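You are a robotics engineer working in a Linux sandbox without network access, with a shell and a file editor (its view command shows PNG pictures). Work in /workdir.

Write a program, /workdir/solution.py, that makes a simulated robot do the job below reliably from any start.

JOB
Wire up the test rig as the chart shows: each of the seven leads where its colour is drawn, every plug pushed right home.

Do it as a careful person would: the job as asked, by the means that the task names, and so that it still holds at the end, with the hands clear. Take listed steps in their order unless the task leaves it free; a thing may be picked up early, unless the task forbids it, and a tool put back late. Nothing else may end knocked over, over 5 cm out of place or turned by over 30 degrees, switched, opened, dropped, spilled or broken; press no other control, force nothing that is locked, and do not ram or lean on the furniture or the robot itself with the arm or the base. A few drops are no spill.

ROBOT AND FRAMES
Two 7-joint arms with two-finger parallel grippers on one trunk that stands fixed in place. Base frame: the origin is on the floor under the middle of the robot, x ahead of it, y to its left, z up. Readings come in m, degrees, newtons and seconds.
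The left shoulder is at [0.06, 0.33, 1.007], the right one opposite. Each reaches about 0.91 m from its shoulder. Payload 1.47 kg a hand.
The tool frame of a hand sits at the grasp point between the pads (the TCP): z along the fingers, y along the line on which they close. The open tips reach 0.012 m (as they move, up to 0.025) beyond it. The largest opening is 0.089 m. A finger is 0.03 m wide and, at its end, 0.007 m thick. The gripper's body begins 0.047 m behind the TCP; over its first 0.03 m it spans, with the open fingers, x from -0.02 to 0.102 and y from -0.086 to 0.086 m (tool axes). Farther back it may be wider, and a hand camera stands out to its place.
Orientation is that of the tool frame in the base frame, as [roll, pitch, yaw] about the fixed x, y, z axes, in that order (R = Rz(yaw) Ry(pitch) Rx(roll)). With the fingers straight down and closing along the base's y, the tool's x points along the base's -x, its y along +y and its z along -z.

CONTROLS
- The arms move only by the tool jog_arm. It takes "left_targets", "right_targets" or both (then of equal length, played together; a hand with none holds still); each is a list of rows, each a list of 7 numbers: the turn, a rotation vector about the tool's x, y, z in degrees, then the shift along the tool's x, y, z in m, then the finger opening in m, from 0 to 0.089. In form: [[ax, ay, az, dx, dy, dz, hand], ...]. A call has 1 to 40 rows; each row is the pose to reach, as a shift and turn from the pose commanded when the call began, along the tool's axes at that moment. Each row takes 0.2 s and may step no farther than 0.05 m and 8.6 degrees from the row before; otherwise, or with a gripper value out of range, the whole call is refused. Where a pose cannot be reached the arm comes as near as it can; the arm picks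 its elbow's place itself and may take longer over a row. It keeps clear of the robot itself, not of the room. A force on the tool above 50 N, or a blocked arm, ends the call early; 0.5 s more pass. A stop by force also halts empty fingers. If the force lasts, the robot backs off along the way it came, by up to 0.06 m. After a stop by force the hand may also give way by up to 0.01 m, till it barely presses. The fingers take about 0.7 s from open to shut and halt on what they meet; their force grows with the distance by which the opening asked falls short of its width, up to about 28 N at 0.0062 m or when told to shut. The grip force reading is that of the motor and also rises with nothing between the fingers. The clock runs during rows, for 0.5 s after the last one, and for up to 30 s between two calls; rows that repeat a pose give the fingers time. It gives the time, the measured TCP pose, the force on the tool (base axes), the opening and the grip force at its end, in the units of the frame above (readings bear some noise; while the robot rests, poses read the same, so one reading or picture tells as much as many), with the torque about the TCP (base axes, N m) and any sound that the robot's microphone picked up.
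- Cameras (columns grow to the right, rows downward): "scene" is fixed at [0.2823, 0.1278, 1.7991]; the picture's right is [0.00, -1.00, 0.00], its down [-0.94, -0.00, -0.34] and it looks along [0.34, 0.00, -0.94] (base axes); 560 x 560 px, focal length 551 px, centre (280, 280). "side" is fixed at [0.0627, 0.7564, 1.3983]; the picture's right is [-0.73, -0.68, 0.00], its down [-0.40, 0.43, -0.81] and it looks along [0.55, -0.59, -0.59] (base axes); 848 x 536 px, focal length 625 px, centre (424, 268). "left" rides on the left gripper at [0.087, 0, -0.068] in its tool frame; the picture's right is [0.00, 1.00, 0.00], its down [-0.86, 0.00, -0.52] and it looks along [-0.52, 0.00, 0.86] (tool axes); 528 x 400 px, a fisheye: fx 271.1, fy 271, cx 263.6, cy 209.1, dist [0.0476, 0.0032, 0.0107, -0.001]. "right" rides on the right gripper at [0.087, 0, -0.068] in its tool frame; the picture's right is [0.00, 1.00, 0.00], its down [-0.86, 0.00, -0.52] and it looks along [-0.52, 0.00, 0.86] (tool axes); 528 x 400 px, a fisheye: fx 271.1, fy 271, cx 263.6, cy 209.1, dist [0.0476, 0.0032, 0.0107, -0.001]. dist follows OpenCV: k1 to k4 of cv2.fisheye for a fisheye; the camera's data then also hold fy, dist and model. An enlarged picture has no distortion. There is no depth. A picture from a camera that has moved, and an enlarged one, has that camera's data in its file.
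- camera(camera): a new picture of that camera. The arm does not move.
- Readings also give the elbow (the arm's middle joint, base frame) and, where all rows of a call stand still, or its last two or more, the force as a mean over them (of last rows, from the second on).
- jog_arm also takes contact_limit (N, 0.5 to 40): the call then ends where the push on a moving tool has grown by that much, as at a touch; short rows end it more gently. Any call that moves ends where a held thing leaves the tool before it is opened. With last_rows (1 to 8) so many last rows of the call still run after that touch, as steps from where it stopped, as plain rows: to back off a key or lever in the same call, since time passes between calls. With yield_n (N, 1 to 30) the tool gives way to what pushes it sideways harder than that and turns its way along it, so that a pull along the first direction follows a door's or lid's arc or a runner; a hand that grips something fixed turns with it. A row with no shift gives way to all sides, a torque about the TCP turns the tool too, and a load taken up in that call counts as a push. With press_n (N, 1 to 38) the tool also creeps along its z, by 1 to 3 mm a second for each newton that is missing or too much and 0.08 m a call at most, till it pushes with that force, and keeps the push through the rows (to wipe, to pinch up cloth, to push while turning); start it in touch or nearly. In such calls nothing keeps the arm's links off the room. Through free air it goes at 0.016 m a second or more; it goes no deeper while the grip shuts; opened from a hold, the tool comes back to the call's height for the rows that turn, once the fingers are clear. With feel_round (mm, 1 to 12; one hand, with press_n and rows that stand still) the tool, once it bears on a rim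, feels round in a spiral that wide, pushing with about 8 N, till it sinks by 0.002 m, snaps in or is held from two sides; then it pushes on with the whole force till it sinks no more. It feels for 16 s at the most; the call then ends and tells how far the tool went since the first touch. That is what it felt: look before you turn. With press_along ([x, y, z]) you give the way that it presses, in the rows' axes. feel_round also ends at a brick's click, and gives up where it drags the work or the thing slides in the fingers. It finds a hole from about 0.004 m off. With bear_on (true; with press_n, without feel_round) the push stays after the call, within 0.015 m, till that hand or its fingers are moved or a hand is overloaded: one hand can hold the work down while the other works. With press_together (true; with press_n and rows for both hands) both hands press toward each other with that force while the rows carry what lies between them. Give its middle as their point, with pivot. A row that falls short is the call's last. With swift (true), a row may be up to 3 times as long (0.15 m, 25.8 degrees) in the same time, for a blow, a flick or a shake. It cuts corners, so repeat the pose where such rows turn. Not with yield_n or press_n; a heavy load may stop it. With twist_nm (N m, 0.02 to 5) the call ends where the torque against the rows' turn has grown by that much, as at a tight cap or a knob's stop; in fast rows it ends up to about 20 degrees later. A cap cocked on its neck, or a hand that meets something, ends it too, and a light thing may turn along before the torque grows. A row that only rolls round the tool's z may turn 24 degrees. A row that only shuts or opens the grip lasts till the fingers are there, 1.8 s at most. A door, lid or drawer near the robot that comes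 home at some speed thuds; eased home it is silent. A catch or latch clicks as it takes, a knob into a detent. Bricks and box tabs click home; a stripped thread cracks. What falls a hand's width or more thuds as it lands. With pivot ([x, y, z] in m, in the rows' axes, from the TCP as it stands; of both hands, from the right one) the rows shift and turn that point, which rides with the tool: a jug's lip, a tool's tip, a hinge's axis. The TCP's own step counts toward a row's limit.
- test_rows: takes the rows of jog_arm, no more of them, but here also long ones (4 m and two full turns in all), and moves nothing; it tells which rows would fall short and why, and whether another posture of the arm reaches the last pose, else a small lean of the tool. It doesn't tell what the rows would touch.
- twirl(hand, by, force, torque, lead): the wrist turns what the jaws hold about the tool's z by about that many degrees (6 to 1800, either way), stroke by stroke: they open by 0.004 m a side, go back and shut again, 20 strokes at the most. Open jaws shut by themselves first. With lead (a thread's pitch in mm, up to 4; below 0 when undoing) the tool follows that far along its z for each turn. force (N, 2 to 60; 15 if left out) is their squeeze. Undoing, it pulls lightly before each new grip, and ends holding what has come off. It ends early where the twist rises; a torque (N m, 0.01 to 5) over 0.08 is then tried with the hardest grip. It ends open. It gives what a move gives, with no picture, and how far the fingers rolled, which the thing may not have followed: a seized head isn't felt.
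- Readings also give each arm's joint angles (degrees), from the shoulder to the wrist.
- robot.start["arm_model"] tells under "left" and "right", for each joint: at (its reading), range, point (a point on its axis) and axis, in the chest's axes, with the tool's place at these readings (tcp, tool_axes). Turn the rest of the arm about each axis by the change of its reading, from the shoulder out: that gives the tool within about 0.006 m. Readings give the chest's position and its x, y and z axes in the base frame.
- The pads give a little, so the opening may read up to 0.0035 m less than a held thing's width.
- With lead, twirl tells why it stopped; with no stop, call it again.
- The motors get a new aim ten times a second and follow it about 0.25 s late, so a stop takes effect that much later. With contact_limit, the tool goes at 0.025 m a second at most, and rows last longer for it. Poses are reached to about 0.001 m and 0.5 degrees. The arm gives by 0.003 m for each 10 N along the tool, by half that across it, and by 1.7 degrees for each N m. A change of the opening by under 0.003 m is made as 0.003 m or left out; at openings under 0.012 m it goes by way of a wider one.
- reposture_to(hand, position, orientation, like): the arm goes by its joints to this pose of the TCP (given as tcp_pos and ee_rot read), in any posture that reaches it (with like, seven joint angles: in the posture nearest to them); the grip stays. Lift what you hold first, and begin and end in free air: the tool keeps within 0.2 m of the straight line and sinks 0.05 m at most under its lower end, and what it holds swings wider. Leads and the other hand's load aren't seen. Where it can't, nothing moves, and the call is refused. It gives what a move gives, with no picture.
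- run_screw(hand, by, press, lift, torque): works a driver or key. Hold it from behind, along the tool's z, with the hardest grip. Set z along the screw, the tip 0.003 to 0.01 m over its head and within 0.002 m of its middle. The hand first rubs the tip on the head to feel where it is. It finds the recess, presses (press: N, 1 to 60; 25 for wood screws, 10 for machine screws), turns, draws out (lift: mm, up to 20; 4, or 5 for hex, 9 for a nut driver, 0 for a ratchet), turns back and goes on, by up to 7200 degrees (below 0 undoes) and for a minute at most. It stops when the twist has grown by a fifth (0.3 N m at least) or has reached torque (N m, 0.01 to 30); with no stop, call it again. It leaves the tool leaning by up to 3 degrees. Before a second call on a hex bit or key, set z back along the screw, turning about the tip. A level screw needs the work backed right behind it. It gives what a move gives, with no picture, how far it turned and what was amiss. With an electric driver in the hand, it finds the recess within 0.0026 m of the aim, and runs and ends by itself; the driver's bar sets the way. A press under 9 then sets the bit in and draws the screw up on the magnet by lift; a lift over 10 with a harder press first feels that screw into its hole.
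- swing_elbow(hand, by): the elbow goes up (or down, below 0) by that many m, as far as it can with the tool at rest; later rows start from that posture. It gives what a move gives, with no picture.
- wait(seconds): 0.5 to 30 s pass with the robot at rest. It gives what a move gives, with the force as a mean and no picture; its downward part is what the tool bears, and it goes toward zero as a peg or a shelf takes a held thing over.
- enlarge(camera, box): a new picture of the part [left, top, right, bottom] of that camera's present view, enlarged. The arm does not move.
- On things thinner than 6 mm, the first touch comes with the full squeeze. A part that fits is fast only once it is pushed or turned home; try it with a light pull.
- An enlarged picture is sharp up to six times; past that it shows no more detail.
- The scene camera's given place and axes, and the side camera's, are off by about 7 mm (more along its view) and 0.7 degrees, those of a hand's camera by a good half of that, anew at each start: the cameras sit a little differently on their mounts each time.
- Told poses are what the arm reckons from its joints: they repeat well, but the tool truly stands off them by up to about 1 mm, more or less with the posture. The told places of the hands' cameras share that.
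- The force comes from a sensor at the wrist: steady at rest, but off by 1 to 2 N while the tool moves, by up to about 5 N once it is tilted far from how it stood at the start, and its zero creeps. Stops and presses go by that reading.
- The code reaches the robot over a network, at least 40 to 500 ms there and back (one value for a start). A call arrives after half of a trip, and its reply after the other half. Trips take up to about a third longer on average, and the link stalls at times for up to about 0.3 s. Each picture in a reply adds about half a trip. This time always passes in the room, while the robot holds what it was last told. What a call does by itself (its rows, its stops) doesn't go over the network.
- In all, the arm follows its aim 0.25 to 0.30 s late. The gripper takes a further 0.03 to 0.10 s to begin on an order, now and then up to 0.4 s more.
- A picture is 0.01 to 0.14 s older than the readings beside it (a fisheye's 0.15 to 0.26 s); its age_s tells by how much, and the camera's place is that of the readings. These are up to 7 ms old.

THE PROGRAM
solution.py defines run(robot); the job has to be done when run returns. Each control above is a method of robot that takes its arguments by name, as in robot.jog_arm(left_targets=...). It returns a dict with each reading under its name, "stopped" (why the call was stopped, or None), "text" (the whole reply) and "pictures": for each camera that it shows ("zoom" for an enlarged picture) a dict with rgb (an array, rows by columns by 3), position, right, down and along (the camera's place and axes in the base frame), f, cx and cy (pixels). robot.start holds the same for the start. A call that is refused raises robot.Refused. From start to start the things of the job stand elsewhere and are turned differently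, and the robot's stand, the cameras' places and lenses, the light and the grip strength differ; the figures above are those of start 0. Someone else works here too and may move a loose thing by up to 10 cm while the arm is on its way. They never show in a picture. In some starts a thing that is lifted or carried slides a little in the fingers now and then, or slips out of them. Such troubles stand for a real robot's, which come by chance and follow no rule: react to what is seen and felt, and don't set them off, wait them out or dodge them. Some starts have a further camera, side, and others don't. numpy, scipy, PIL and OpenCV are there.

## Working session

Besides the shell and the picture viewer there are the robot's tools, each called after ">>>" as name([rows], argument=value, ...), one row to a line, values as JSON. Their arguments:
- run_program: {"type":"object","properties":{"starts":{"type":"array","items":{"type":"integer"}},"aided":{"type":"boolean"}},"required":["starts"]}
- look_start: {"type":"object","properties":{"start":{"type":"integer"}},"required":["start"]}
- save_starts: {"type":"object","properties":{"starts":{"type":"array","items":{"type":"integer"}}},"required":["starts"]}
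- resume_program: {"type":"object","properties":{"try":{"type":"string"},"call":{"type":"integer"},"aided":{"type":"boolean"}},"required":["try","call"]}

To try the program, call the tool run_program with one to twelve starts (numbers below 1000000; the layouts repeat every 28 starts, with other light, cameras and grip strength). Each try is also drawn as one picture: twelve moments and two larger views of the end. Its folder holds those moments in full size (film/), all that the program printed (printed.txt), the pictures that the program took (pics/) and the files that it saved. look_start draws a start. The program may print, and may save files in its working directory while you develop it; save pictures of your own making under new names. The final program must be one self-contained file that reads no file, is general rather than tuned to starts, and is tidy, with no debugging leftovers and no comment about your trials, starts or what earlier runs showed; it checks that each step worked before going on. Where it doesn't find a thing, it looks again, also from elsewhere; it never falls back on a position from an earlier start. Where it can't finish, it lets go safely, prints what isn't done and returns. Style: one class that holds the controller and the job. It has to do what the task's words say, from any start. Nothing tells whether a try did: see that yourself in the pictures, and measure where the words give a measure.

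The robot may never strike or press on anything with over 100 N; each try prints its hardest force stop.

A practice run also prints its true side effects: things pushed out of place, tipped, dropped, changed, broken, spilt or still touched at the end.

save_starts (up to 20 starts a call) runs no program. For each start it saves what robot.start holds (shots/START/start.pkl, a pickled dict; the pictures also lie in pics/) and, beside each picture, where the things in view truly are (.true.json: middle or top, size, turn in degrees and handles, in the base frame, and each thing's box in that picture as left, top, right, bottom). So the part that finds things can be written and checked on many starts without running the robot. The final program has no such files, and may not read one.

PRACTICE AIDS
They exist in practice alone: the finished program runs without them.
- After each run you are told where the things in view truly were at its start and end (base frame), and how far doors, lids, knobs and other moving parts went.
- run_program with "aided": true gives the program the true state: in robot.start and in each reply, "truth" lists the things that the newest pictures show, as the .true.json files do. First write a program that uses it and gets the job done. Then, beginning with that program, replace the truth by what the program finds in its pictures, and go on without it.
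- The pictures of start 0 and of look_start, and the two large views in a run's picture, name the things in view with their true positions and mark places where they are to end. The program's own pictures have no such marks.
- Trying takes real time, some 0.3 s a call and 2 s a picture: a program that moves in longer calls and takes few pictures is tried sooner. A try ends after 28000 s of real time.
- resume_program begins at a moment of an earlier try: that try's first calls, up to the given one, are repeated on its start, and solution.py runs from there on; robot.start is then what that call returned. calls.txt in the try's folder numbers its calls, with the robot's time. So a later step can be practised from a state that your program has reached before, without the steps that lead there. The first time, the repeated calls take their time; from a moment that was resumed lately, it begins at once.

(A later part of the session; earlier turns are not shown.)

```bash
cd /workdir && sed -n 790,1102p dev/main.py; cat dev/dbg.py
```

```text
        body = np.array([along * forward + across * sideways
                         for along in (-0.012, 0.012, 0.028) for across in (-0.002, 0.002)])
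        for angle in (-90, 90) if kind.endswith("on edge") else range(-120, 121, 30):
            way = 0.035 * heading(plug["yaw"] + angle)[0]
            x, y, _ = (place + body[:, None] + np.linspace(0.3 * way, way, 5)).T
            if ((self.height(self.ground, x, y) <= place[2]) & (self.height(self.ground, x, y) >= 0)).all():
                x, y, _ = (place + way + body[:, None] + 0.025 * np.array([sideways, -sideways])).T
                ways.append((abs(angle) / 150 + 3 * (self.height(self.ground, x, y) > 0).mean()
                             + 1000 * self.clutter(plug["view"], litter, place + way, plug["yaw"], kind), way))
        for (cost, way), turn, lean, roll, aside in product(
                ways, (0, 90, 180, 270), (0, -15, 15), (0, -12, 12), (0, 0.35, -0.35, 0.7, -0.7)):
            pose = np.array([0, 0, 0, self.hand_yaw(hand, plug["yaw"] + turn), lean, roll], float)
            spots = self.outline(0) @ attitude(pose).T
            sole = spots[spots[:, 2] < spots[:, 2].min() + 0.0005]
            offset = aside * max(np.ptp(sole @ sideways) / 2, 0.004)
            pose[:3] = place + offset * sideways + PLUGS[kind][1] * UP - sole.mean(0)
            end = pose + [*way, 0, 0, 0]
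            if self.fits(hand, pose, 0, table) and self.fits(hand, end, 0, table):
                drags.append((cost + abs(lean) / 40 + abs(roll) / 20 + abs(aside) + abs(pose[3]) / 500
                              + np.sqrt(self.rests_on(plug, litter, raised(pose, -0.002), 0)[1]) / 3, pose, end))
        for _, pose, end in sorted(drags, key=lambda drag: drag[0])[:30:3]:
            if self.can_follow(hand, [raised(pose, 0.06), pose, end]):
                self.travel(hand, raised(pose, 0.02), 0)
                met = self.touch_down(hand, pose, -0.006)
                self.call("jog_arm", **self.rows(hand, self.steps(hand, [raised(end, met)], 0.002, 7)),
                          press_n=3, press_along=(-attitude(pose)[2]).tolist())
                self.go(hand, raised(self.pose(hand), 0.05))
                return True
        return False

    # ---------------------------------------------------------------- measuring a plug in the fingers

    @staticmethod
    def silhouette(kind, roll, slope, step):
        """Masks of the body and of the whole of an upright plug, with its tip in their middle."""
        width, thickness, length, tip = PLUGS[kind]
        turn = Rotation.from_euler("z", roll, degrees=True)
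        body = turn.apply(list(product((-thickness / 2, thickness / 2), (-width / 2, width / 2),
                                       (tip, tip + length))))
        rim = np.array([heading(yaw)[0] for yaw in range(0, 360, 30)])
        metal = turn.apply(rim * (*TIPS[kind][::-1], 0) / 2)
        parts = [body, np.vstack([metal + 0.001 * UP, metal + tip * UP]),
                 np.vstack([0.0037 * rim + (tip + length) * UP, 0.0028 * rim + (tip + length + 0.008) * UP])]
        size = np.rint(np.array([0.016, 0.064]) / step).astype(int)
        mask, masks = np.zeros(2 * size + 1, np.uint8), []
        for part in parts:
            flat = (part[:, ::2] - part[:, 1:2] * slope) / step + size
            cv2.fillConvexPoly(mask, cv2.convexHull(np.rint(flat[:, ::-1]).astype(np.int32)), 1)
            masks.append(mask.astype(np.float32))
        return masks[0], masks[-1]

    def fit_held(self, picture, pose, gap, kind, rolls):
        """The score, lean, tip and roll of the plug whose outline fits a picture of the fingers best."""
        step, eye, fits = 0.00025, picture["position"], []
        u, v = mesh(-0.045, 0.035, -0.07, 0.025, step)
        for pitch in range(-24, 31, 2):
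            axes = attitude(pose) @ attitude([0, 0, 0, 0, 90 - SLANT - pitch, 0]).T
            plane = pose[:3] + points(u, 0, v) @ axes.T
            sight = (pose[:3] - 0.02 * UP - eye) @ axes
            image = cv2.GaussianBlur(shades(sample(picture, plane)), (0, 0), 1.2)
            near, both = (self.hidden(eye, eye + far * (plane[::4, ::4] - eye), pose, gap).astype(np.uint8)
                          for far in (1, 2))
            disc = np.ones((3, 3), np.uint8)
            blind = cv2.dilate(near, disc) | cv2.morphologyEx(both, cv2.MORPH_GRADIENT, disc)
            shown = 1 - blind.repeat(4, 0).repeat(4, 1)[:len(u), :len(u.T)]
            edges = []
            for axis, window in enumerate(((13, 1), (1, 7))):
                change = np.linalg.norm(cv2.blur(np.gradient(image, axis=axis), window), axis=-1)
                edges.append(((change / (change + 0.02) - 0.4) * shown).astype(np.float32))
            for roll in rolls:
                body, whole = self.silhouette(kind, roll, sight[::2] / sight[1], step)
                score = sum(cv2.filter2D(edge, -1, np.maximum(*(abs(np.gradient(mask, axis=axis))
                                                                for mask in (body, whole))),
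                                         borderType=cv2.BORDER_CONSTANT) for axis, edge in enumerate(edges))
                score[(u < -0.018) | (u > 0.008) | (v > -0.016)] = -np.inf
                cell = np.unravel_index(score.argmax(), score.shape)
                fits.append((score[cell] * step, 90 - SLANT - pitch, np.array([u[cell], 0, v[cell]]), roll))
        return max(fits, key=lambda fit: fit[0])

    def gauge(self, hand, kind):
        """Shows the held plug to the other hand's camera, and tells how it sits in the fingers.

        That is the lean at which it hangs upright, the way from the toe to its tip, and its roll.
        """
        side = SIDE[hand]
        self.travel(hand, self.station(0.53, 0.1 * side, 0.2, -12 * side, 90 - SLANT), 0)
        pose, gap = self.pose(hand), self.state[hand + "_finger_gap"]
        rolls = self.rolls(hand, kind)
        if not rolls:
            raise RuntimeError("the plug has slipped")
        picture = self.placed(self.photograph(OTHER[hand], pose[:3] - 0.02 * UP, 0.055))
        return self.fit_held(picture, pose, gap, kind, rolls)[1:]

    def rolls(self, hand, kind):
        """How a plug may be rolled between the fingers, going by their opening."""
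        width, thickness = PLUGS[kind][:2]
        gap, corner = self.state[hand + "_finger_gap"], np.degrees(np.arctan2(thickness, width))
        for across, rolls in ((width, [0]), (thickness, [90]), (np.hypot(width, thickness), [corner, -corner])):
            if abs(gap - across) < 0.0012:
                return rolls
        return []

    # ---------------------------------------------------------------- plugging in

    def slant_pose(self, hand, plug, behind):
        """The pose that grips a lying plug to push it in, with the toe that far behind its front."""
        toe = plug["place"] + (PLUGS[plug["kind"]][2] / 2 - behind) * heading(plug["yaw"])[0]
        return np.array([*toe, self.hand_yaw(hand, plug["yaw"]), -SLANT, 0])

    def socket_pose(self, hand, socket, lean, tip, roll):
        """The pose in which the tip of a held plug touches a socket, or None if there is no room."""
        width, thickness, _, length = PLUGS[SOCKETS[socket][3]]
        table, outline = self.obstacles(), self.outline(thickness if roll == 90 else width)
        for yaw in (0, 15, -15, 30, -30, 45, -45) if width == thickness else (-roll, 180 - roll):
            toe = self.sockets[socket] - Rotation.from_euler("z", yaw, degrees=True).apply(tip)
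            pose = np.array([*toe, yaw, lean, 0])
            if (abs(yaw) <= 90 and self.in_reach(hand, pose, 0.015)
                    and self.clearance(raised(pose, 0.003 - length), outline, table) > 0):
                return pose
        return None

    def reach_for(self, hand, pose, gap, highest):
        """Lowers the open fingers round a plug; returns how far above the pose they come to rest."""
        self.travel(hand, raised(pose, 0.025), gap)
        met = self.touch_down(hand, pose)
        if met > highest:
            raise RuntimeError("something lies under the fingers")
        return met

    def square_up(self, hand, kind, slant):
        """Grips a plug anew from the side till it no longer jams corner to corner."""
        width = PLUGS[kind][0]
        for roll in (12, -12):
            if len(self.rolls(hand, kind)) < 2:
                return
            askew = slant + [*0.008 * heading(slant[3])[0], 0, 0, roll]
            self.fingers(hand, width + 0.01)
            self.go(hand, raised(slant, 0.007), raised(askew, 0.009))
            self.touch_down(hand, raised(askew, 0.003))
            self.fingers(hand, self.fingers(hand, 0) + 0.0015)
            self.go(hand, raised(slant, 0.004))
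            self.touch_down(hand, slant)
            self.fingers(hand, 0)

    def let_go(self, hand):
        self.fingers(hand, max(self.state[hand + "_finger_gap"], 0.012) + 0.008)
        self.move(hand, raised(self.pose(hand), 0.05))

    def press(self, hand, tip, rows, **options):
        """Pushes the gripped plug down, with the hand giving way about its tip, and eases off."""
        self.gap[hand] = 0
        down = -attitude(self.pose(hand))[2]
        if not self.call("jog_arm", **{hand + "_targets": [[0, 0, 0, 0, 0, 0, 0]] * rows},
                         pivot=tip.tolist(), press_along=down.tolist(), **options)["stopped"]:
            self.move(hand, raised(self.pose(hand), -0.005), step=0.001, contact_limit=1)

    def push_in(self, hand, socket, mouth):
        """Pushes the gripped plug home from over its socket; tells whether it snapped in."""
        place, length = self.sockets[socket], PLUGS[SOCKETS[socket][3]][3]
        forward, sideways = heading(mouth[3])
        self.snapped = False
        self.travel(hand, raised(mouth, 0.03), 0)
        if self.move(hand, raised(mouth, 0.006), step=0.008):
            return False
        tip = TOE + (place - mouth[:3]) @ attitude(mouth)
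        self.press(hand, tip, 3, press_n=24, feel_round=5)
        for fresh in range(4):
            pose = self.pose(hand)
            if not self.snapped and (mouth[2] - pose[2] < 0.4 * length or np.hypot(*(pose - mouth)[:2]) > 0.004):
                return False
            if not (self.snapped or fresh):
                self.press(hand, tip, 8, press_n=27, yield_n=2)
                continue
            short = 0 if self.snapped else np.clip(length - mouth[2] + pose[2], 0, 0.005)
            toe = place - 0.011 * forward + (0.031 + short) * UP + ((pose[:3] - place) @ sideways) * sideways
            firm = np.array([*toe, mouth[3], 90 - SLANT, 0])
            self.fingers(hand, self.state[hand + "_finger_gap"] + 0.004)
            self.move(hand, firm, step=0.005)
            before, snapped = self.pose(hand)[2], self.snapped
            self.press(hand, TOE + (place - toe) @ attitude(firm), 10, press_n=18 if snapped else 27, yield_n=2)
            if snapped and before - self.pose(hand)[2] < 0.001:
                break
        if self.snapped:
            self.filled[socket] = firm
        return self.snapped

    @staticmethod
    def way_out(pose):
        """Poses that draw the hand off a standing plug and out from under its cable."""
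        back = heading(pose[3])[0]
        return [pose + [*out * back + up * UP, 0, lean, 0]
                for out, up, lean in ((0.028, 0.015, -10), (0.065, 0.125, -35))]

    def deliver(self, hand, socket, slant):
        """Plugs in what the hand holds; if that fails, lays it down in the given pose."""
        trouble = "the plug did not go in"
        try:
            for _ in range(3):
                mouth = self.socket_pose(hand, socket, *self.gauge(hand, SOCKETS[socket][3]))
                if mouth is None:
                    raise RuntimeError("the plug sits badly in the fingers")
                if self.push_in(hand, socket, mouth):
                    break
                self.move(hand, raised(self.pose(hand), 0.03), step=0.005)
        except RuntimeError as error:
            trouble = str(error)
        if socket in self.filled:
            self.fingers(hand, self.state[hand + "_finger_gap"] + 0.007)
            self.go(hand, *self.way_out(self.pose(hand)), step=0.02)
            return
        if self.state[hand + "_finger_gap"] > 0.001:
            self.travel(hand, raised(slant, 0.04) - [*0.02 * heading(slant[3])[0], 0, 0, 0], 0)
            self.go(hand, raised(slant, 0.025))
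            self.touch_down(hand, slant)
        raise RuntimeError(trouble)

    def take(self, hand, plug, socket):
        """Grips a plug where it lies and plugs it in; False if there is no room for that."""
        kind, (_, thickness, _, tip) = SOCKETS[socket][3], PLUGS[plug["kind"]]
        roll = 0 if plug["kind"] == kind else 90
        behind = 0.022 if "phone" in socket and not roll else 0.028
        slant, gap = self.slant_pose(hand, plug, behind), PLUGS[kind][0] + 0.01
        litter, lowest = self.litter(plug["view"], plug), PLUGS[kind][1] - 0.007
        if not (plug["kind"].split()[0] == kind and self.fits(hand, slant, gap, self.obstacles())
                and self.socket_pose(hand, socket, 90 - SLANT, [-thickness / 2, 0, -behind - tip], roll) is not None
                and all(self.rests_on(plug, litter, slant, opening)[0] < lowest
                        for opening in (gap - 0.006, gap + 0.002))
                and self.can_follow(hand, [raised(slant, 0.06), slant, raised(slant, 0.1)])):
            return False
        met = self.reach_for(hand, slant, gap, thickness - 0.0055)
        self.fingers(hand, 0)
        self.square_up(hand, kind, raised(slant, met))
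        if not self.rolls(hand, kind):
            raise RuntimeError("the fingers do not hold the plug alone")
        self.deliver(hand, socket, slant)
        return True

    def lay_anew(self, hand, socket):
        """Pulls a plug, hoists its lead, lays the far end out on the table and plugs it in again."""
        side, pose, kind = SIDE[hand], self.filled[socket], SOCKETS[socket][3]
        near, far = self.way_out(pose)
        self.travel(hand, far, PLUGS[kind][0] + 0.01)
        self.go(hand, near, pose, step=0.02)
        self.fingers(hand, 0)
        if not self.rolls(hand, kind):
            self.fingers(hand, PLUGS[kind][0] + 0.01)
            self.go(hand, near, far, step=0.02)
            raise RuntimeError("the plug could not be gripped in its socket")
        del self.filled[socket]
        self.move(hand, raised(pose, 0.03), step=0.005)
        high = self.station(0.53, pose[1] - MIDDLE, 0.5, 0, 90 - SLANT)
        out = np.array([-0.02, MIDDLE + 0.36 * side, 0.5, 0, 30, 0])
        if not self.move(hand, raised(pose, 0.15), high, out, step=0.01, contact_limit=7):
            self.move(hand, raised(out, -0.22), step=0.02)
        self.deliver(hand, socket, np.array([-0.04, MIDDLE + 0.3 * side, 0, -30 * side, -SLANT, 0]))

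    # ---------------------------------------------------------------- the job

    def attempt(self, hand, what, action, *arguments):
        """Runs a step; where it fails, says so and frees the hand."""
        try:
            return action(hand, *arguments)
        except (RuntimeError, self.robot.Refused) as trouble:
            print(f"{what}: {trouble}")
            self.let_go(hand)
            return True

    def work_on(self, hand, colour, sockets, socket, used):
        """Plugs in a loose end, or moves it if it lies badly; False if it is not to be found or had."""
        kinds = {SOCKETS[name][3] for name in sockets if name not in self.filled}
        tether = self.sockets[next((name for name in sockets if name in self.filled), socket)]
        wide, plugs = self.find_plugs(hand, colour, kinds, SOCKETS[socket][3])
        plugs.sort(key=lambda plug: (plug["kind"] not in kinds, SIDE[hand] * plug["place"][1]))
        means = {"take": lambda plug: self.take(hand, plug, socket),
                 "shift": lambda plug: self.shift(hand, plug, wide, tether),
                 "nudge": lambda plug: self.nudge(hand, plug)}
        order = ["take", "shift", "nudge"] if plugs and plugs[0]["kind"] in kinds else ["take", "nudge", "shift"]
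        for name, plug in product(sorted(order, key=lambda name: used[name] // 2), plugs):
            used[name] += 1
            if means[name](plug):
                return True
            used[name] -= 1
        self.rest(hand)
        return False

    def wire(self, hand, colour, sockets):
        """Connects one lead."""
        for again in range(3):
            done = [name for name in sockets if name in self.filled]
            if again and len(done) == 1:
                self.attempt(hand, f"{colour} lead", self.lay_anew, done[0])
            for socket in sockets:
                used = Counter()
                for _ in range(6):
                    if socket in self.filled or not self.attempt(
                            hand, f"{colour} to {socket}", self.work_on, colour, sockets, socket, used):
                        break

    def run(self):
        self.survey()
        for hand, side in SIDE.items():
            self.travel(OTHER[hand], self.station(0.6, -0.19 * side, 0.25, 90 * side, 65))
            for colour, owner, sockets in LEADS:
                if owner == hand:
                    self.wire(hand, colour, sockets)
            for arm in SIDE:
                self.rest(arm)
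        missing = [name for name in SOCKETS if name not in self.filled]
        print("Not plugged in: " + ", ".join(missing) if missing else "All leads are plugged in.")


def run(robot):
    Wiring(robot).run()


import time as _time, pickle as _pickle, traceback as _tb, sys as _sys
def _callers(n=8):
    f=_sys._getframe(2); out=[]
    while f and len(out)<n: out.append(f.f_code.co_name); f=f.f_back
    return out
CAP=1700
class Dbg(Wiring):
    def __init__(s, robot):
        s.f=open('log.txt','w'); s.n=0; s.k=0; s.t0=_time.time(); s.tag='survey'
        super().__init__(robot)
    def log(s,*a):
        with np.printoptions(precision=4,suppress=True,linewidth=200): print(*a,file=s.f,flush=True)
    def call(s,name,**kw):
        if _time.time()-s.t0>CAP: raise KeyError('time cap')
        who=[f for f in _callers() if f not in('move','go','call','travel','attempt')][:2]
        try: r=super().call(name,**kw)
        except Exception as e: s.log('  REFUSED',name,who,e); raise
        s.n+=1
        h=kw.get('hand') or kw.get('camera') or ('left' if 'left_targets' in kw else 'right')
        if name in('camera','enlarge') or h not in SIDE:
            s.truth=r.get('truth'); return r
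        p=s.pose(h)
        extra=[l for l in r['text'].split('\n') if not l.startswith(('clock','left_','right_','chest','left joints','right joints'))]
        s.log(f"  {s.n} t={r.get('clock'):.0f} {'<'.join(who)} {h[0]} [{p[0]*1e3:.1f} {p[1]*1e3:.1f} {p[2]*1e3:.1f} | {p[3]:.0f} {p[4]:.1f} {p[5]:.0f}] F={s.state[h+'_wrist_force']} gap={s.state[h+'_finger_gap']*1e3:.1f} q={[round(x) for x in s.state[h+'_joint angles']]}",*[e[:170] for e in extra if not e.startswith('stops so far')])
        return r
    def can_follow(s,hand,way):
        tr=s.robot.test_rows; txt=['refused']
        class R:
            Refused=s.robot.Refused
            def test_rows(_,**k):
                r=tr(**k); txt[0]=r['text']; return r
        real,s.robot=s.robot,R()
        try: ok=super().can_follow(hand,way)
        finally: s.robot=real
        s.n+=1
        if not ok: s.log('  cannot follow',np.round(way[-1],2),txt[0][txt[0].find('(row'):][:70])
        return ok
    def photograph(s,hand,about=None,radius=None,tag=None):
        p=super().photograph(hand,about,radius); s.k+=1
        tag=tag or _callers()[0]
        d={k:v for k,v in p.items() if k!='rgb'}
        d.update(origin=s.origin,rig_axes=s.axes,mount=s.mount[hand],about=about,job=s.tag,filled=set(s.filled),truth=getattr(s,'truth',None),png=cv2.imencode('.png',p['rgb'])[1])
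        _pickle.dump(d,open(f'p{s.k:03d}_{tag}.pkl','wb')); s.log(f'  pic {s.k} {tag}')
        return p
    def survey(s):
        super().survey(); s.log('RIG',s.origin,np.degrees(np.arctan2(s.axes[1,0],s.axes[0,0])),s.mount)
    def detect(s,*a):
        r=super().detect(*a)
        s.log('  detect',*[f"({p['place'][0]*1e3:.0f},{p['place'][1]*1e3:.0f},{p['place'][2]*1e3:.0f} {p['yaw']} {p['kind'][:3].replace(' o','e')} {p['score']:.2f})" for p in r]); return r
    def _m(s,name,hand,plug,*a):
        s.log('>>',name,plug['kind'],np.round(plug['place']*1e3),plug['yaw'])
        r=getattr(super(),name)(hand,plug,*a)
        if not r: s.log('   no way')
        return r
    def take(s,*a): return s._m('take',*a)
    def shift(s,*a): return s._m('shift',*a)
    def nudge(s,*a): return s._m('nudge',*a)
    def lay_anew(s,*a): s.log('>> lay_anew',a[1]); return super().lay_anew(*a)
    def work_on(s,hand,colour,sockets,socket,used):
        if s.tag!=(colour,socket) or not used:
            s.tag=(colour,socket); s.log('==',colour,socket,'call',s.n,'real',round(_time.time()-s.t0))
        _pickle.dump({k:v for k,v in s.__dict__.items() if k in('origin','axes','mount','gap','yaw','filled','joints','n','k')},open(f'state_{s.n:04d}.pkl','wb'))
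        if not hasattr(s,'lensed'): s.lensed=1; _pickle.dump(s.lens,open('lens.pkl','wb'))
        return super().work_on(hand,colour,sockets,socket,used)
    def take(s,hand,plug,socket):
        side=SIDE[hand]; p=s.station(0.53,0.1*side,0.2,-12*side,60)
        if not hasattr(s,'bg') or s.bg!=s.tag: s.bg=s.tag; s.photograph(OTHER[hand],p[:3]-0.02*UP,0.055,tag='back')
        s.sock=socket
        return s._m('take',hand,plug,socket)
    def fit_held(s,picture,pose,gap,kind,rolls):
        hand=OTHER[picture['hand']]
        _pickle.dump((pose,gap,kind,rolls),open(f'p{s.k:03d}_gauge.arg','wb'))
        tr=''; w,t,L,tl=PLUGS[kind]; roll=rolls[0]; t=w if roll==90 else t
        tip=np.array([-t/2,0,-(0.022 if 'phone' in s.sock and not roll else 0.028)-tl])
        for x in s.truth or []:
            c=(np.array(x['centre'])-s.origin)@s.axes if 'plug' in x['name'] else 9
            if np.linalg.norm(c-pose[:3])<0.04: tr=f"true tilt {x['tilt']}"
        s.move(hand,pose+[0.015,0,0.015,0,0,0]); p2=s.pose(hand)
        s.photograph(picture['hand'],p2[:3]-0.02*UP,0.055,tag='second')
        _pickle.dump((p2,gap,kind,rolls),open(f'p{s.k:03d}_second.arg','wb'))
        r=(0,60,tip,roll)
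        s.log(f'  held {r[0]*1e3:.0f} lean {r[1]:.0f} tip {r[2][0]*1e3:.1f} {r[2][2]*1e3:.1f} roll {r[3]:.0f}',tr)
        return r
_print=print
def print(*a,**k):
    if 'file' in k: return _print(*a,**k)
    _W.log('!!',*a)
    if str(a[0]).startswith(('Not plugged','All leads')): _print(*a)
def run(robot):
    global _W
    _W=w=Dbg(robot)
    try: w.run()
    except Exception: w.log(_tb.format_exc()); _print(_tb.format_exc()[-60:])
    w.log('END real',round(_time.time()-w.t0))
```

View /workdir/start0/pics/000_scene.png

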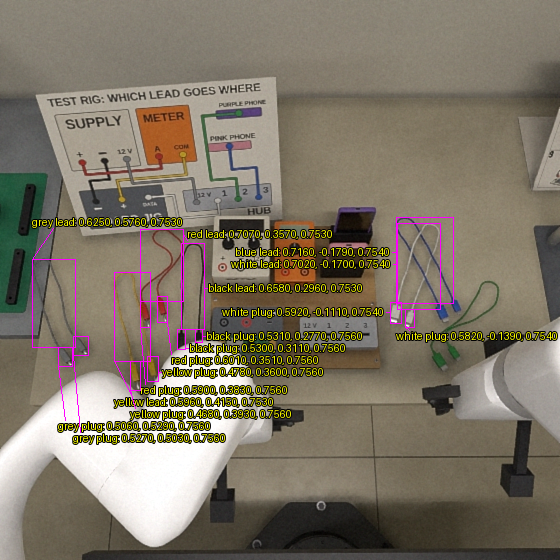

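```bash
cd /workdir && cat tmp/ev.sh tmp/pl.py tmp/mk.py tmp/ov.py tmp/hist.py tmp/ed.py dev/mkexp.py dev/x6.py; ls runs/023_start1 | head -30; ls runs/023_start*/ | grep -c gauge.pkl
```

```text
#!/bin/bash
# ev.sh file [from to]: compact event view
W=400 /workdir/tmp/lg.sh "$1" ${2:-1} ${3:-\$} | grep -v -E 'aim<|let_go|back_off|pic [0-9]* (find_plugs|hover|survey)|rest<|reach_for<|^RIG' | sed -E 's/stops so far.*//; s/ t=[0-9]+//; s/<[a-z_]+//; s/  +/ /g; s/gap=/g/; s/, /,/g; s/^( detect (\([^)]*\) ?){1,2}).*/\1/' | cut -c1-${W:-140}
import sys; sys.path.insert(0,'/workdir/dev'); sys.path.insert(0,'/workdir/tmp')
import pickle,glob,cv2,numpy as np
import main as W
from main import *
from lib import save,grid,start
class Fake:
    def __init__(s,n=0): s.start=start(n)
    class Refused(Exception): pass
_w=None
def loadp(f):
    global _w
    d=pickle.load(open(f,'rb')); d['rgb']=cv2.imdecode(d['png'],1)
    if _w is None: _w=Wiring(Fake())
    w=_w; w.origin,w.axes=d['origin'],d['rig_axes']; w.mount[d['hand']]=d['mount']; w.filled=d['filled']
    return w,w.placed(d)
def view(a):
    """x up, y left"""
    return np.ascontiguousarray(a[::-1,::-1])
def truths(w,d):
    out=[]
    for t in d.get('truth') or []:
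        if 'plug' in t['name']:
            out.append((t['name'].split()[0],(np.array(t['centre'])-w.origin)@w.axes,t['yaw']+90,t['tilt'],t['size']))
    return out
import sys,glob,pickle,cv2,numpy as np
# usage: mk.py out size cols files...
out,size,cols=sys.argv[1],int(sys.argv[2]),int(sys.argv[3])
ims=[]
for f in sys.argv[4:]:
    d=pickle.load(open(f,'rb')); im=cv2.imdecode(d['png'],1)[:,:,::-1]
    h,w=im.shape[:2]; s=size/max(h,w); im=cv2.resize(im,(int(w*s),int(h*s)),interpolation=cv2.INTER_AREA)
    c=np.zeros((size,size,3),np.uint8); c[:im.shape[0],:im.shape[1]]=im
    cv2.putText(c,f.split('/')[-2][-6:]+' '+f.split('/')[-1][:-4],(3,14),0,0.45,(0,255,0),1)
    ims.append(c)
while len(ims)%cols: ims.append(np.zeros_like(ims[0]))
cv2.imwrite(out,np.vstack([np.hstack(ims[i:i+cols]) for i in range(0,len(ims),cols)]))
from pl import *
def overlay(w,p,pose,kind,fit,size=400,txt=''):
    score,lean,tip,roll=fit
    axes=attitude(pose)@attitude([0,0,0,0,lean,0]).T
    width,th,L,tl=PLUGS[kind]
    turn=Rotation.from_euler('z',roll,degrees=True)
    k=size/p['rgb'].shape[0]
    im=cv2.resize(p['rgb'],None,fx=k,fy=k,interpolation=cv2.INTER_AREA)[:,:,::-1].copy()
    for (a,b,z0,z1) in ((th,width,tl,tl+L),(TIPS[kind][1],TIPS[kind][0],0,tl)):
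        P=turn.apply(list(product((-a/2,a/2),(-b/2,b/2),(z0,z1))))+tip
        px=project(p,pose[:3]+P@axes.T)*k
        for q in px: cv2.circle(im,(int(round(q[0])),int(round(q[1]))),1,(255,0,255),-1)
        h=cv2.convexHull(np.rint(px).astype(np.int32)); ov=im.copy(); cv2.polylines(ov,[h],True,(255,0,255),1); im=cv2.addWeighted(im,0.5,ov,0.5,0)
    cv2.putText(im,txt,(3,14),0,0.45,(0,255,0),1)
    return im
from pl import *
# hist.py rundir colour socket
run,col,sock=sys.argv[1:4]
last=None
for f in sorted(glob.glob(run+'/p*.pkl')):
    d=pickle.load(open(f,'rb'))
    face,sx,sy,kind=SOCKETS[sock]
    for t in d['truth'] or []:
        if t['name']==col+' plug':
            c=(np.array(t['centre'])-d['origin'])@d['rig_axes']
            if np.hypot(c[0]-sx,c[1]-sy)<0.008:
                k=(tuple(t['centre']),t['tilt'],t['yaw'],tuple(t['foot_top_z']))
                if k!=last: print(f[-22:-4],k)
                last=k
s=open('/workdir/dev/main.py').read()
def rep(a,b):
    global s
    assert s.count(a)>=1,a
    s=s.replace(a,b)
def between(a,b,new):
    global s
    i=s.index(a); j=s.index(b,i); s=s[:i]+new+s[j:]
def done():
    open('/workdir/dev/main.py','w').write(s)
    open('/workdir/solution.py','w').write(s+open('/workdir/dev/dbg.py').read())
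    compile(s,'m','exec')
"""mkexp.py state.pkl exp.py : builds solution.py that resumes with the given state and runs exp(w)"""
import sys,pickle,base64,zlib,numpy as np
st=pickle.load(open(sys.argv[1],'rb'))
import os
if 'lens' not in st: st['lens']=pickle.load(open(os.path.dirname(sys.argv[1])+'/lens.pkl','rb'))
if isinstance(st['filled'],set): st['filled']=dict.fromkeys(st['filled'])
for h in st['lens']:
    st['lens'][h]=dict(st['lens'][h],rgb=np.zeros_like(st['lens'][h]['rgb']))
blob=base64.b64encode(zlib.compress(pickle.dumps(st))).decode()
src=open('/workdir/dev/main.py').read()+open('/workdir/dev/dbg.py').read()+open(sys.argv[2]).read()
src+=f'''
BLOB="{blob}"
def run(robot):
    import base64,zlib
    st=_pickle.loads(zlib.decompress(base64.b64decode(BLOB)))
    robot.start=dict(robot.start,pictures=st['lens'],arm_model={{h:dict(point=st['joints'][h]) for h in SIDE}})
    global _W
    _W=w=Dbg(robot); w.__dict__.update(st)
    try: exp(w)
    except Exception: w.log(_tb.format_exc()); print(_tb.format_exc()[-600:])
    w.log('END real',round(_time.time()-w.t0))
'''
open('/workdir/solution.py','w').write(src)
def exp(w):
    h='left'; w.yaw[h]=0; p=w.pose(h)
    a=w.photograph(h,p[:3]+[-0.006,0,-0.02],0.08)['rgb']
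    for t in w.truth or []:
        if 'plug' in t['name']: w.log(t['name'],np.round(((np.array(t['centre'])-w.origin)@w.axes-p[:3])*1e3),t['tilt'])
    cam=w.robot.camera(camera='side')['pictures']['side']; cam['axes']=np.array([cam['right'],cam['down'],cam['along']])
    u,v=project(cam,w.tool(p)[0]).astype(int).tolist()
    b=w.robot.enlarge(camera='side',box=[u-70,v-60,u+90,v+100])['pictures']['zoom']['rgb']
    cv2.imwrite('o.png',np.hstack([cv2.resize(i,(500,500)) for i in (a,b)])[...,::-1])
calls.txt
film
film.png
lens.pkl
log.txt
p001_survey.pkl
p002_survey.pkl
p003_survey.pkl
p004_survey.pkl
p005_survey.pkl
p006_survey.pkl
p007_survey.pkl
p008_survey.pkl
p009_find_plugs.pkl
p010_look_closely.pkl
p011_back.pkl
p012_gauge.arg
p012_gauge.pkl
p013_second.arg
p013_second.pkl
p014_find_plugs.pkl
p015_look_closely.pkl
p016_look_closely.pkl
p017_find_plugs.pkl
p018_look_closely.pkl
p019_back.pkl
p020_find_plugs.pkl
p021_look_closely.pkl
p022_find_plugs.pkl
p023_look_closely.pkl
42
```

```bash
cd /workdir && python tmp/mk.py tmp/m.png 250 6 $(ls runs/023_start{3,4}/p*_gauge.pkl | head -24); for s in 1 3 4 5; do echo start $s; grep -E '^(==|!!|END|>>)|held' runs/023_start$s/log.txt | cut -c1-90 | uniq -c | head -70; done
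```

```text
start 1
      1 == black jig - call 33 real 58
      1 >> take banana [-20.  92.   0.] 16
      1 >> take banana [-30. 125.   0.] 16
      1   47 t=70 fit_held<gauge l [28.1 5.4 214.9 | -12 59.9 -0] F=[1.5, 0.8, 0.0] gap=12.0 q=[45
      1   held 0 lean 60 tip -6.0 -44.0 roll 0 true tilt 1
      1   51 t=78 press<push_in l [5.3 41.5 66.2 | 0 61.2 -0] F=[2.8, 0.6, 0.7] gap=12.0 q=[41, 38
      1 == black supply - call 57 real 126
      1 >> take banana [-24.  84.   0.] 344
      1 >> shift banana [-24.  84.   0.] 344
      1 >> nudge banana [-24.  84.   0.] 344
      1 >> take banana [-31.  82.   0.] 348
      1 >> shift banana [-31.  82.   0.] 348
      1 >> nudge banana [-31.  82.   0.] 348
      1 >> take banana [-50.  95.   0.] 340
      1 >> shift banana [-50.  95.   0.] 340
      1 >> take banana [-42. 158.   0.] 324
      1 >> shift banana [-42. 158.   0.] 324
      1 >> take banana [-43. 170.   0.] 324
      1 >> shift banana [-43. 170.   0.] 324
      1 >> lay_anew jig -
      1   906 t=333 fit_held<gauge l [28.0 4.6 215.9 | -12 60.4 0] F=[1.7, 0.9, 0.2] gap=12.0 q=[-
      1   held 0 lean 60 tip -6.0 -44.0 roll 0 true tilt 1
      1   910 t=346 press<push_in l [10.7 41.3 67.9 | -0 60.9 -0] F=[2.4, 1.4, 1.2] gap=12.0 q=[-7
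      1 == black supply - call 916 real 735
      1 >> take banana [  4. 246.   0.] 284
      1 >> shift banana [  4. 246.   0.] 284
      1 >> take banana [-46. 288.   0.] 292
      1 >> shift banana [-46. 288.   0.] 292
      1 >> nudge banana [-46. 288.   0.] 292
      1 >> take banana [-48. 292.   0.] 300
      1 >> shift banana [-48. 292.   0.] 300
      1 >> nudge banana [-48. 292.   0.] 300
      1 >> take banana [-59. 291.   0.] 300
      1 >> shift banana [-59. 291.   0.] 300
      1 >> nudge banana [-59. 291.   0.] 300
      1 >> take banana [-64. 297.   0.] 296
      1 >> shift banana [-64. 297.   0.] 296
      1 >> nudge banana [-64. 297.   0.] 296
      1 >> take banana [-70. 307.   0.] 296
      1 >> shift banana [-70. 307.   0.] 296
      1 >> nudge banana [-70. 307.   0.] 296
      1 >> lay_anew jig -
      1   1506 t=611 fit_held<gauge l [28.5 5.6 215.5 | -12 59.9 -0] F=[1.5, 1.4, 0.1] gap=12.0 q=
      1   held 0 lean 60 tip -6.0 -44.0 roll 0 true tilt 0
      1   1510 t=630 press<push_in l [12.3 40.8 67.7 | -1 60.7 -0] F=[2.1, 1.8, 1.6] gap=12.0 q=[1
      1 == black supply - call 1516 real 1350
      1 >> take banana [ -1. 248.   0.] 288
      1   1529 t=660 fit_held<gauge l [28.2 5.0 214.5 | -12 59.9 -0] F=[1.6, 1.3, 0.1] gap=12.0 q=
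      1   held 0 lean 60 tip -6.0 -44.0 roll 0 true tilt 1
      1   1533 t=669 press<push_in l [104.3 10.0 102.5 | 0 61.0 -1] F=[2.4, 1.2, 1.6] gap=12.0 q=[
      1 == red supply + call 1541 real 1427
      1 >> take banana [ 47. 194.   0.] 12
      1 >> take banana [ 40. 227.   0.] 12
      1 >> shift banana [ 47. 194.   0.] 12
      1 >> take banana [  0. 198.   0.] 4
      1 >> take banana [ 37. 229.   0.] 20
      1 >> shift banana [  0. 198.   0.] 4
      1 >> take banana [  4. 171.   0.] 4
      1 >> nudge banana [  4. 171.   0.] 4
      1 >> take banana [-18. 169.   0.] 4
      1 >> nudge banana [-18. 169.   0.] 4
      1 END real 1721
start 3
      1 == black jig - call 37 real 65
      1 >> take banana [68. 91.  0.] 16
      1 >> take banana [ 60. 124.   0.] 16
      1   51 t=78 fit_held<gauge l [79.4 4.9 215.2 | -12 59.9 0] F=[1.8, 0.6, -0.4] gap=12.0 q=[-1
      1   held 0 lean 60 tip -6.0 -44.0 roll 0 true tilt 1
      1   55 t=86 press<push_in l [6.2 42.1 65.2 | 0 61.3 -0] F=[1.7, 0.8, 1.7] gap=12.0 q=[-90, -
      1 == black supply - call 61 real 130
      1 >> take banana [57. 83.  0.] 348
      1 >> shift banana [57. 83.  0.] 348
      1 !! black to supply -: the fingers shut on nothing
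      1 >> take banana [-14.  93.   0.] 344
      1 >> shift banana [-14.  93.   0.] 344
      1 >> take banana [-18. 159.   0.] 320
      1 >> nudge banana [-18. 159.   0.] 320
      1 >> take banana [-41. 178.   0.] 320
      1   112 t=187 fit_held<gauge l [78.9 6.3 215.1 | -12 60.0 -0] F=[1.8, 0.7, -0.5] gap=12.0 q=
      1   held 0 lean 60 tip -6.0 -44.0 roll 0 true tilt 1
      1   116 t=195 press<push_in l [106.1 10.5 98.5 | 0 61.5 0] F=[3.1, 0.2, -0.6] gap=12.0 q=[-9
      1 == red supply + call 122 real 294
      1 >> take banana [ 39. 175.   0.] 328
      1   136 t=229 fit_held<gauge l [77.1 5.7 216.5 | -12 60.1 -0] F=[1.4, 1.0, -0.5] gap=12.0 q=
      1   held 0 lean 60 tip -6.0 -44.0 roll 0 true tilt 0
      1   140 t=237 press<push_in l [106.0 45.5 98.6 | 0 61.5 0] F=[1.1, 1.1, 2.3] gap=12.0 q=[-43
      1 == red meter A call 146 real 377
      1 >> take banana [ 49. 200.   0.] 296
      1 >> shift banana [ 49. 200.   0.] 296
      1 >> take banana [  1. 200.   0.] 296
      1   174 t=295 fit_held<gauge l [78.1 5.4 216.4 | -12 59.8 -0] F=[1.7, 0.7, -0.8] gap=12.0 q=
      1   held 0 lean 60 tip -6.0 -44.0 roll 0 true tilt 1
      1   178 t=303 press<push_in l [106.0 -75.6 73.0 | 0 61.8 -0] F=[1.7, 0.8, 1.2] gap=12.0 q=[-
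      1 == yellow jig + call 184 real 481
      1 >> take banana [-42. 260.   0.] 0
      1   198 t=339 fit_held<gauge l [77.6 4.9 214.3 | -12 60.1 -0] F=[1.7, 0.5, -0.7] gap=12.0 q=
      1   held 0 lean 60 tip -6.0 -44.0 roll 0 true tilt 1
      1   202 t=347 press<push_in l [6.0 -0.8 65.8 | 0 61.8 -0] F=[1.5, 1.2, 1.6] gap=12.0 q=[-32,
      1 == yellow meter COM call 208 real 555
      1 >> take banana [ 10. 190.   0.] 304
      1 >> shift banana [ 10. 190.   0.] 304
      1 >> take banana [-11. 196.   0.] 316
      1   236 t=405 fit_held<gauge l [80.3 5.7 215.5 | -12 59.9 -0] F=[1.4, 0.7, -0.5] gap=12.0 q=
      1   held 0 lean 60 tip -6.0 -44.0 roll 0 true tilt 0
      1   240 t=414 press<push_in l [106.2 -113.5 71.7 | 0 61.3 -0] F=[2.1, 1.1, 0.7] gap=12.0 q=[
      1 == grey supply 12V call 246 real 664
      1 >> take barrel [ 63. 344.   0.] 24
      1   260 t=451 fit_held<gauge l [77.1 4.6 214.4 | -12 60.0 0] F=[1.8, 0.8, -0.6] gap=12.0 q=[
      1   held 0 lean 60 tip -6.0 -38.0 roll 0 true tilt 1
      1   264 t=460 press<push_in l [105.8 -24.4 100.1 | 0 61.9 -0] F=[1.7, 1.2, 1.1] gap=12.0 q=[
      1 == grey hub 12V call 270 real 748
      1 >> take barrel [ 84. 203.   0.] 308
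      1   284 t=496 fit_held<gauge l [78.5 5.1 214.8 | -12 59.8 -0] F=[1.8, 0.4, -0.5] gap=12.0 q=
      1   held 0 lean 60 tip -6.0 -38.0 roll 0 true tilt 1
      1   288 t=505 press<push_in l [-18.0 -122.7 63.2 | -0 61.4 -0] F=[2.1, 0.5, 0.8] gap=12.0 q=
      1 == white jig DATA call 301 real 833
      1 >> take C [  15. -333.    0.] 28
      1 >> shift C [  15. -333.    0.] 28
      1 >> take C [ -43. -344.    0.] 28
      1   329 t=586 fit_held<gauge r [77.8 -195.1 216.2 | 12 60.2 -0] F=[-2.7, -1.6, -1.6] gap=12.
      1   held 0 lean 60 tip -4.0 -34.0 roll 0 true tilt 2
      1   338 t=617 fit_held<gauge r [78.6 -194.9 215.6 | 12 59.8 -0] F=[-2.6, -1.5, -1.7] gap=13.
      1   held 0 lean 60 tip -4.0 -34.0 roll 0 true tilt 15
      1   353 t=659 fit_held<gauge r [78.4 -194.9 216.2 | 12 60.0 -0] F=[-2.5, -1.8, -1.6] gap=13.
      1   held 0 lean 60 tip -4.0 -34.0 roll 0 true tilt 19
      1 !! white to jig DATA: the plug did not go in
      1 >> take C [ -28. -340.    0.] 52
      1 >> shift C [ -28. -340.    0.] 52
      1 >> take C [ -10. -372.    0.] 64
      1 >> nudge C [ -10. -372.    0.] 64
      1 >> take C [  -6. -392.    0.] 80
      1 >> nudge C [  -6. -392.    0.] 80
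      1 >> take C [  11. -408.    0.] 100
start 4
      1 == black jig - call 38 real 69
      1 >> take banana [ 10. 110.   0.] 348
      1 >> take banana [ 18. 143.   0.] 348
      1   52 t=85 fit_held<gauge l [76.5 4.3 214.8 | -12 60.0 0] F=[-0.1, 0.3, 0.4] gap=11.8 q=[47
      1   held 0 lean 60 tip -6.0 -44.0 roll 0 true tilt 1
      1   56 t=93 press<push_in l [5.2 42.8 66.2 | -0 61.4 -0] F=[1.5, -0.1, 1.8] gap=11.8 q=[50, 
      1 == black supply - call 62 real 145
      1 >> take banana [-30. 107.   0.] 332
      1 >> shift banana [-30. 107.   0.] 332
      1 >> take banana [-30. 172.   0.] 316
      1   91 t=156 fit_held<gauge l [77.9 4.4 214.7 | -12 59.7 0] F=[0.4, 0.2, 1.1] gap=11.8 q=[64
      1   held 0 lean 60 tip -6.0 -44.0 roll 0 true tilt 1
      1   95 t=164 press<push_in l [105.4 11.1 100.3 | 0 61.5 -1] F=[1.2, 0.0, 2.4] gap=11.8 q=[57
      1 == red supply + call 101 real 248
      1 >> take banana [-56.  99.   0.] 352
      1 >> take banana [-38. 140.   0.] 340
      1   117 t=206 fit_held<gauge l [77.9 3.8 214.7 | -12 59.9 0] F=[0.1, 0.1, 0.8] gap=11.8 q=[-
      1   held 0 lean 60 tip -6.0 -44.0 roll 0 true tilt 1
      1   121 t=215 press<push_in l [105.0 46.7 103.5 | -0 61.7 -0] F=[0.4, 0.2, 3.9] gap=11.8 q=[
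      1   131 t=234 fit_held<gauge l [77.9 5.3 215.2 | -12 60.1 -0] F=[-0.1, -0.4, 0.6] gap=11.8 q
      1   held 0 lean 60 tip -6.0 -44.0 roll 0 true tilt 1
      1   135 t=248 press<push_in l [111.2 46.1 103.2 | -0 60.4 -0] F=[0.9, 0.0, 2.2] gap=11.8 q=[
      1   139 t=255 fit_held<gauge l [78.9 5.3 215.1 | -12 60.0 0] F=[0.3, -0.1, 0.6] gap=11.8 q=[
      1   held 0 lean 60 tip -6.0 -44.0 roll 0 true tilt 0
      1   143 t=268 press<push_in l [110.8 45.8 103.0 | -0 61.0 -0] F=[-0.1, 0.4, 3.1] gap=11.8 q=
      1 !! red to supply +: the plug did not go in
      1 >> take banana [-38. 140.   0.] 332
      1 >> shift banana [-38. 140.   0.] 332
      1 >> take banana [-44. 173.   0.] 328
      1   176 t=336 fit_held<gauge l [79.1 5.4 214.6 | -12 59.9 -0] F=[-0.1, -0.1, 0.7] gap=11.8 q
      1   held 0 lean 60 tip -6.0 -44.0 roll 0 true tilt 1
      1   180 t=344 press<push_in l [104.9 46.0 101.3 | 0 61.8 -0] F=[0.9, 0.1, 2.5] gap=11.8 q=[5
      1   194 t=371 fit_held<gauge l [78.1 4.5 215.6 | -12 59.9 -0] F=[0.3, 0.0, 1.0] gap=11.8 q=[
      1   held 0 lean 60 tip -6.0 -44.0 roll 0 true tilt 1
      1   198 t=392 press<push_in l [111.7 45.7 106.5 | -1 61.1 -0] F=[0.5, 1.1, 2.9] gap=11.8 q=[
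      1   202 t=398 fit_held<gauge l [78.4 5.3 215.6 | -12 60.0 -0] F=[0.1, -0.2, 1.1] gap=11.8 q=
      1   held 0 lean 60 tip -6.0 -44.0 roll 0 true tilt 1
      1   206 t=413 press<push_in l [111.8 45.8 106.4 | 0 61.3 -0] F=[-0.4, 0.8, 2.8] gap=11.8 q=[
      1 !! red to supply +: the plug did not go in
      1 >> shift banana [-46. 175.   0.] 328
      1 >> nudge banana [-61. 200.   0.] 320
      1 >> nudge banana [ -5. 107.   0.] 68
      1 == red meter A call 249 real 859
      1 >> take banana [-83. 219.   0.] 312
      1   263 t=528 fit_held<gauge l [78.1 5.6 215.1 | -12 60.0 0] F=[-0.1, 0.2, 1.5] gap=11.8 q=[
      1   held 0 lean 60 tip -6.0 -44.0 roll 0 true tilt 0
      1   267 t=538 press<push_in l [105.2 -74.5 72.2 | 0 61.2 -0] F=[1.0, 0.5, 2.0] gap=11.8 q=[-
      1 >> lay_anew meter A
      1   283 t=600 fit_held<gauge l [79.1 6.0 214.5 | -12 59.8 0] F=[-0.1, -0.1, 0.6] gap=11.8 q=
      1   held 0 lean 60 tip -6.0 -44.0 roll 0 true tilt 0
      1   287 t=616 press<push_in l [110.9 -74.9 80.6 | 0 60.6 -0] F=[1.8, 0.1, 0.6] gap=11.8 q=[-
      1   291 t=623 fit_held<gauge l [78.5 5.7 216.1 | -12 59.7 -0] F=[-0.2, -0.6, 0.8] gap=11.8 q
      1   held 0 lean 60 tip -6.0 -44.0 roll 0 true tilt 2
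      1   295 t=637 press<push_in l [111.4 -75.0 79.9 | -0 59.5 0] F=[1.6, -0.4, -0.5] gap=11.8 q=
      1   299 t=644 fit_held<gauge l [79.0 4.3 215.2 | -12 59.9 0] F=[-0.3, -0.1, 0.9] gap=11.8 q=
      1   held 0 lean 60 tip -6.0 -44.0 roll 0 true tilt 2
      1   303 t=657 press<push_in l [110.9 -74.7 80.6 | 0 59.9 -0] F=[-0.2, 0.4, 0.9] gap=11.8 q=[
      1 !! red lead: the plug did not go in
      1 == red supply + call 309 real 1207
      1 >> take banana [-56. 211.   0.] 356
      1   323 t=700 fit_held<gauge l [77.7 4.8 215.6 | -12 60.3 -0] F=[-0.1, -0.2, 0.8] gap=11.8 q
      1   held 0 lean 60 tip -6.0 -44.0 roll 0 true tilt 0
      1   327 t=708 press<push_in l [104.9 46.5 101.1 | 0 61.2 -0] F=[0.3, 0.1, 2.8] gap=11.8 q=[-
      1 == red meter A call 339 real 1333
      1 >> take banana [ 32. 199.   0.] 252
      1 >> shift banana [ 32. 199.   0.] 252
      1 >> take banana [-30. 227.   0.] 280
      1   367 t=786 fit_held<gauge l [77.8 5.9 216.0 | -12 60.1 -0] F=[0.0, 0.2, 0.9] gap=11.8 q=[
      1   held 0 lean 60 tip -6.0 -44.0 roll 0 true tilt 1
      1   371 t=796 press<push_in l [105.0 -74.6 71.8 | 0 61.2 -0] F=[0.7, -0.3, 1.9] gap=11.8 q=[
start 5
      1 == black jig - call 30 real 52
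      1 >> take banana [21. 88.  0.] 4
      1 >> take banana [ 20. 123.   0.] 0
      1   44 t=72 fit_held<gauge l [-22.7 4.7 214.9 | -12 60.1 -0] F=[-0.1, 0.1, -0.8] gap=12.0 q=
      1   held 0 lean 60 tip -6.0 -44.0 roll 0 true tilt 0
      1   48 t=80 press<push_in l [4.9 44.1 65.1 | 0 61.9 -0] F=[0.5, 0.0, 0.5] gap=12.0 q=[-14, 2
      1 == black supply - call 54 real 119
      1 >> take banana [12. 88.  0.] 316
      1 >> shift banana [12. 88.  0.] 316
      1 >> take banana [-45. 258.   0.] 304
      1   82 t=140 fit_held<gauge l [-22.1 4.2 213.5 | -12 60.1 0] F=[0.0, 0.1, -0.7] gap=12.0 q=[
      1   held 0 lean 60 tip -6.0 -44.0 roll 0 true tilt 3
      1   86 t=148 press<push_in l [104.6 12.0 105.2 | -0 61.5 -0] F=[0.3, 0.7, 0.5] gap=12.0 q=[-
      1 == red supply + call 98 real 241
      1 >> take banana [-59. 186.   0.] 8
      1   112 t=196 fit_held<gauge l [-23.0 5.6 215.7 | -12 60.3 -0] F=[-0.1, -0.2, -0.7] gap=12.0
      1   held 0 lean 60 tip -6.0 -44.0 roll 0 true tilt 0
      1   116 t=204 press<push_in l [104.8 47.1 101.2 | 0 61.7 -0] F=[-0.1, -0.1, 0.3] gap=12.0 q=
      1 == red meter A call 128 real 343
      1 >> take banana [-37. 200.   0.] 328
      1 >> shift banana [-37. 200.   0.] 328
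      1 >> take banana [-60. 215.   0.] 328
      1 >> shift banana [-60. 215.   0.] 328
      1 >> take banana [-60. 246.   0.] 328
      1 >> nudge banana [-60. 246.   0.] 328
      1 >> take banana [-78. 258.   0.] 328
      1   185 t=319 fit_held<gauge l [-23.5 5.1 216.3 | -12 60.3 -0] F=[0.0, 0.1, -0.7] gap=12.0 q
      1   held 0 lean 60 tip -6.0 -44.0 roll 0 true tilt 0
      1   189 t=328 press<push_in l [104.8 -74.1 73.2 | 0 61.8 -1] F=[-0.2, 0.4, 0.6] gap=12.0 q=[
      1 == yellow jig + call 195 real 511
      1 >> take banana [ 19. 221.   0.] 356
      1   209 t=364 fit_held<gauge l [-23.3 5.3 214.5 | -12 60.3 -0] F=[0.3, 0.2, -1.0] gap=12.0 q
      1   held 0 lean 60 tip -6.0 -44.0 roll 0 true tilt 0
      1   213 t=372 press<push_in l [5.1 1.0 66.1 | 0 61.5 -0] F=[0.9, 0.5, -0.6] gap=12.0 q=[-97,
      1 == yellow meter COM call 219 real 583
      1 >> take banana [ 13. 226.   0.] 288
      1   233 t=407 fit_held<gauge l [-22.4 5.1 215.0 | -12 60.0 0] F=[0.3, 0.2, -0.5] gap=12.0 q=
      1   held 0 lean 60 tip -6.0 -44.0 roll 0 true tilt 1
      1   237 t=416 press<push_in l [105.2 -112.0 76.6 | 0 61.9 -0] F=[-0.3, 0.1, 0.5] gap=12.0 q=
      1 == grey supply 12V call 243 real 662
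      1 >> take barrel [ 27. 315.   0.] 8
      1   257 t=452 fit_held<gauge l [-20.5 5.6 216.0 | -12 59.7 0] F=[0.0, 0.3, -0.6] gap=12.0 q=
      1   held 0 lean 60 tip -6.0 -38.0 roll 0 true tilt 1
      1   261 t=461 press<push_in l [105.4 -23.1 99.2 | 0 61.3 -0] F=[-0.3, 0.8, 0.0] gap=12.0 q=[
      1 == grey hub 12V call 267 real 754
      1 >> take barrel [ 21. 177.   0.] 300
      1 >> shift barrel [ 21. 177.   0.] 300
      1 >> take barrel [ 11. 186.   0.] 300
      1 >> shift barrel [ 11. 186.   0.] 300
      1 >> take barrel [  0. 181.   0.] 304
      1 >> nudge barrel [  0. 181.   0.] 304
      1 >> take barrel [ -4. 187.   0.] 304
      1 !! grey to hub 12V: something lies under the fingers
      1 >> take barrel [ -3. 186.   0.] 304
      1 >> nudge barrel [ -3. 186.   0.] 304
      1 >> take barrel [ -3. 187.   0.] 304
      1 >> shift barrel [ -3. 187.   0.] 304
      1 >> lay_anew supply 12V
      1   352 t=628 fit_held<gauge l [-21.6 6.4 215.7 | -12 60.5 -0] F=[-0.2, -0.2, -1.0] gap=12.0
      1   held 0 lean 60 tip -6.0 -38.0 roll 0 true tilt 1
      1   356 t=640 press<push_in l [111.3 -23.0 101.5 | 1 61.2 0] F=[-0.1, -0.2, 0.1] gap=12.0 q=
      1 == grey hub 12V call 362 real 1105
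      1 >> take barrel [ 19. 176.   0.] 300
      1 >> shift barrel [ 19. 176.   0.] 300
      1 >> take barrel [  3. 195.   0.] 300
      1 !! grey to hub 12V: something lies under the fingers
      1 >> take barrel [  5. 191.   0.] 296
      1 >> shift barrel [  5. 191.   0.] 296
      1 >> take barrel [ -5. 204.   0.] 300
      1   414 t=739 fit_held<gauge l [-21.4 4.8 215.1 | -12 59.9 0] F=[-0.1, 0.1, -1.1] gap=12.0 q
```

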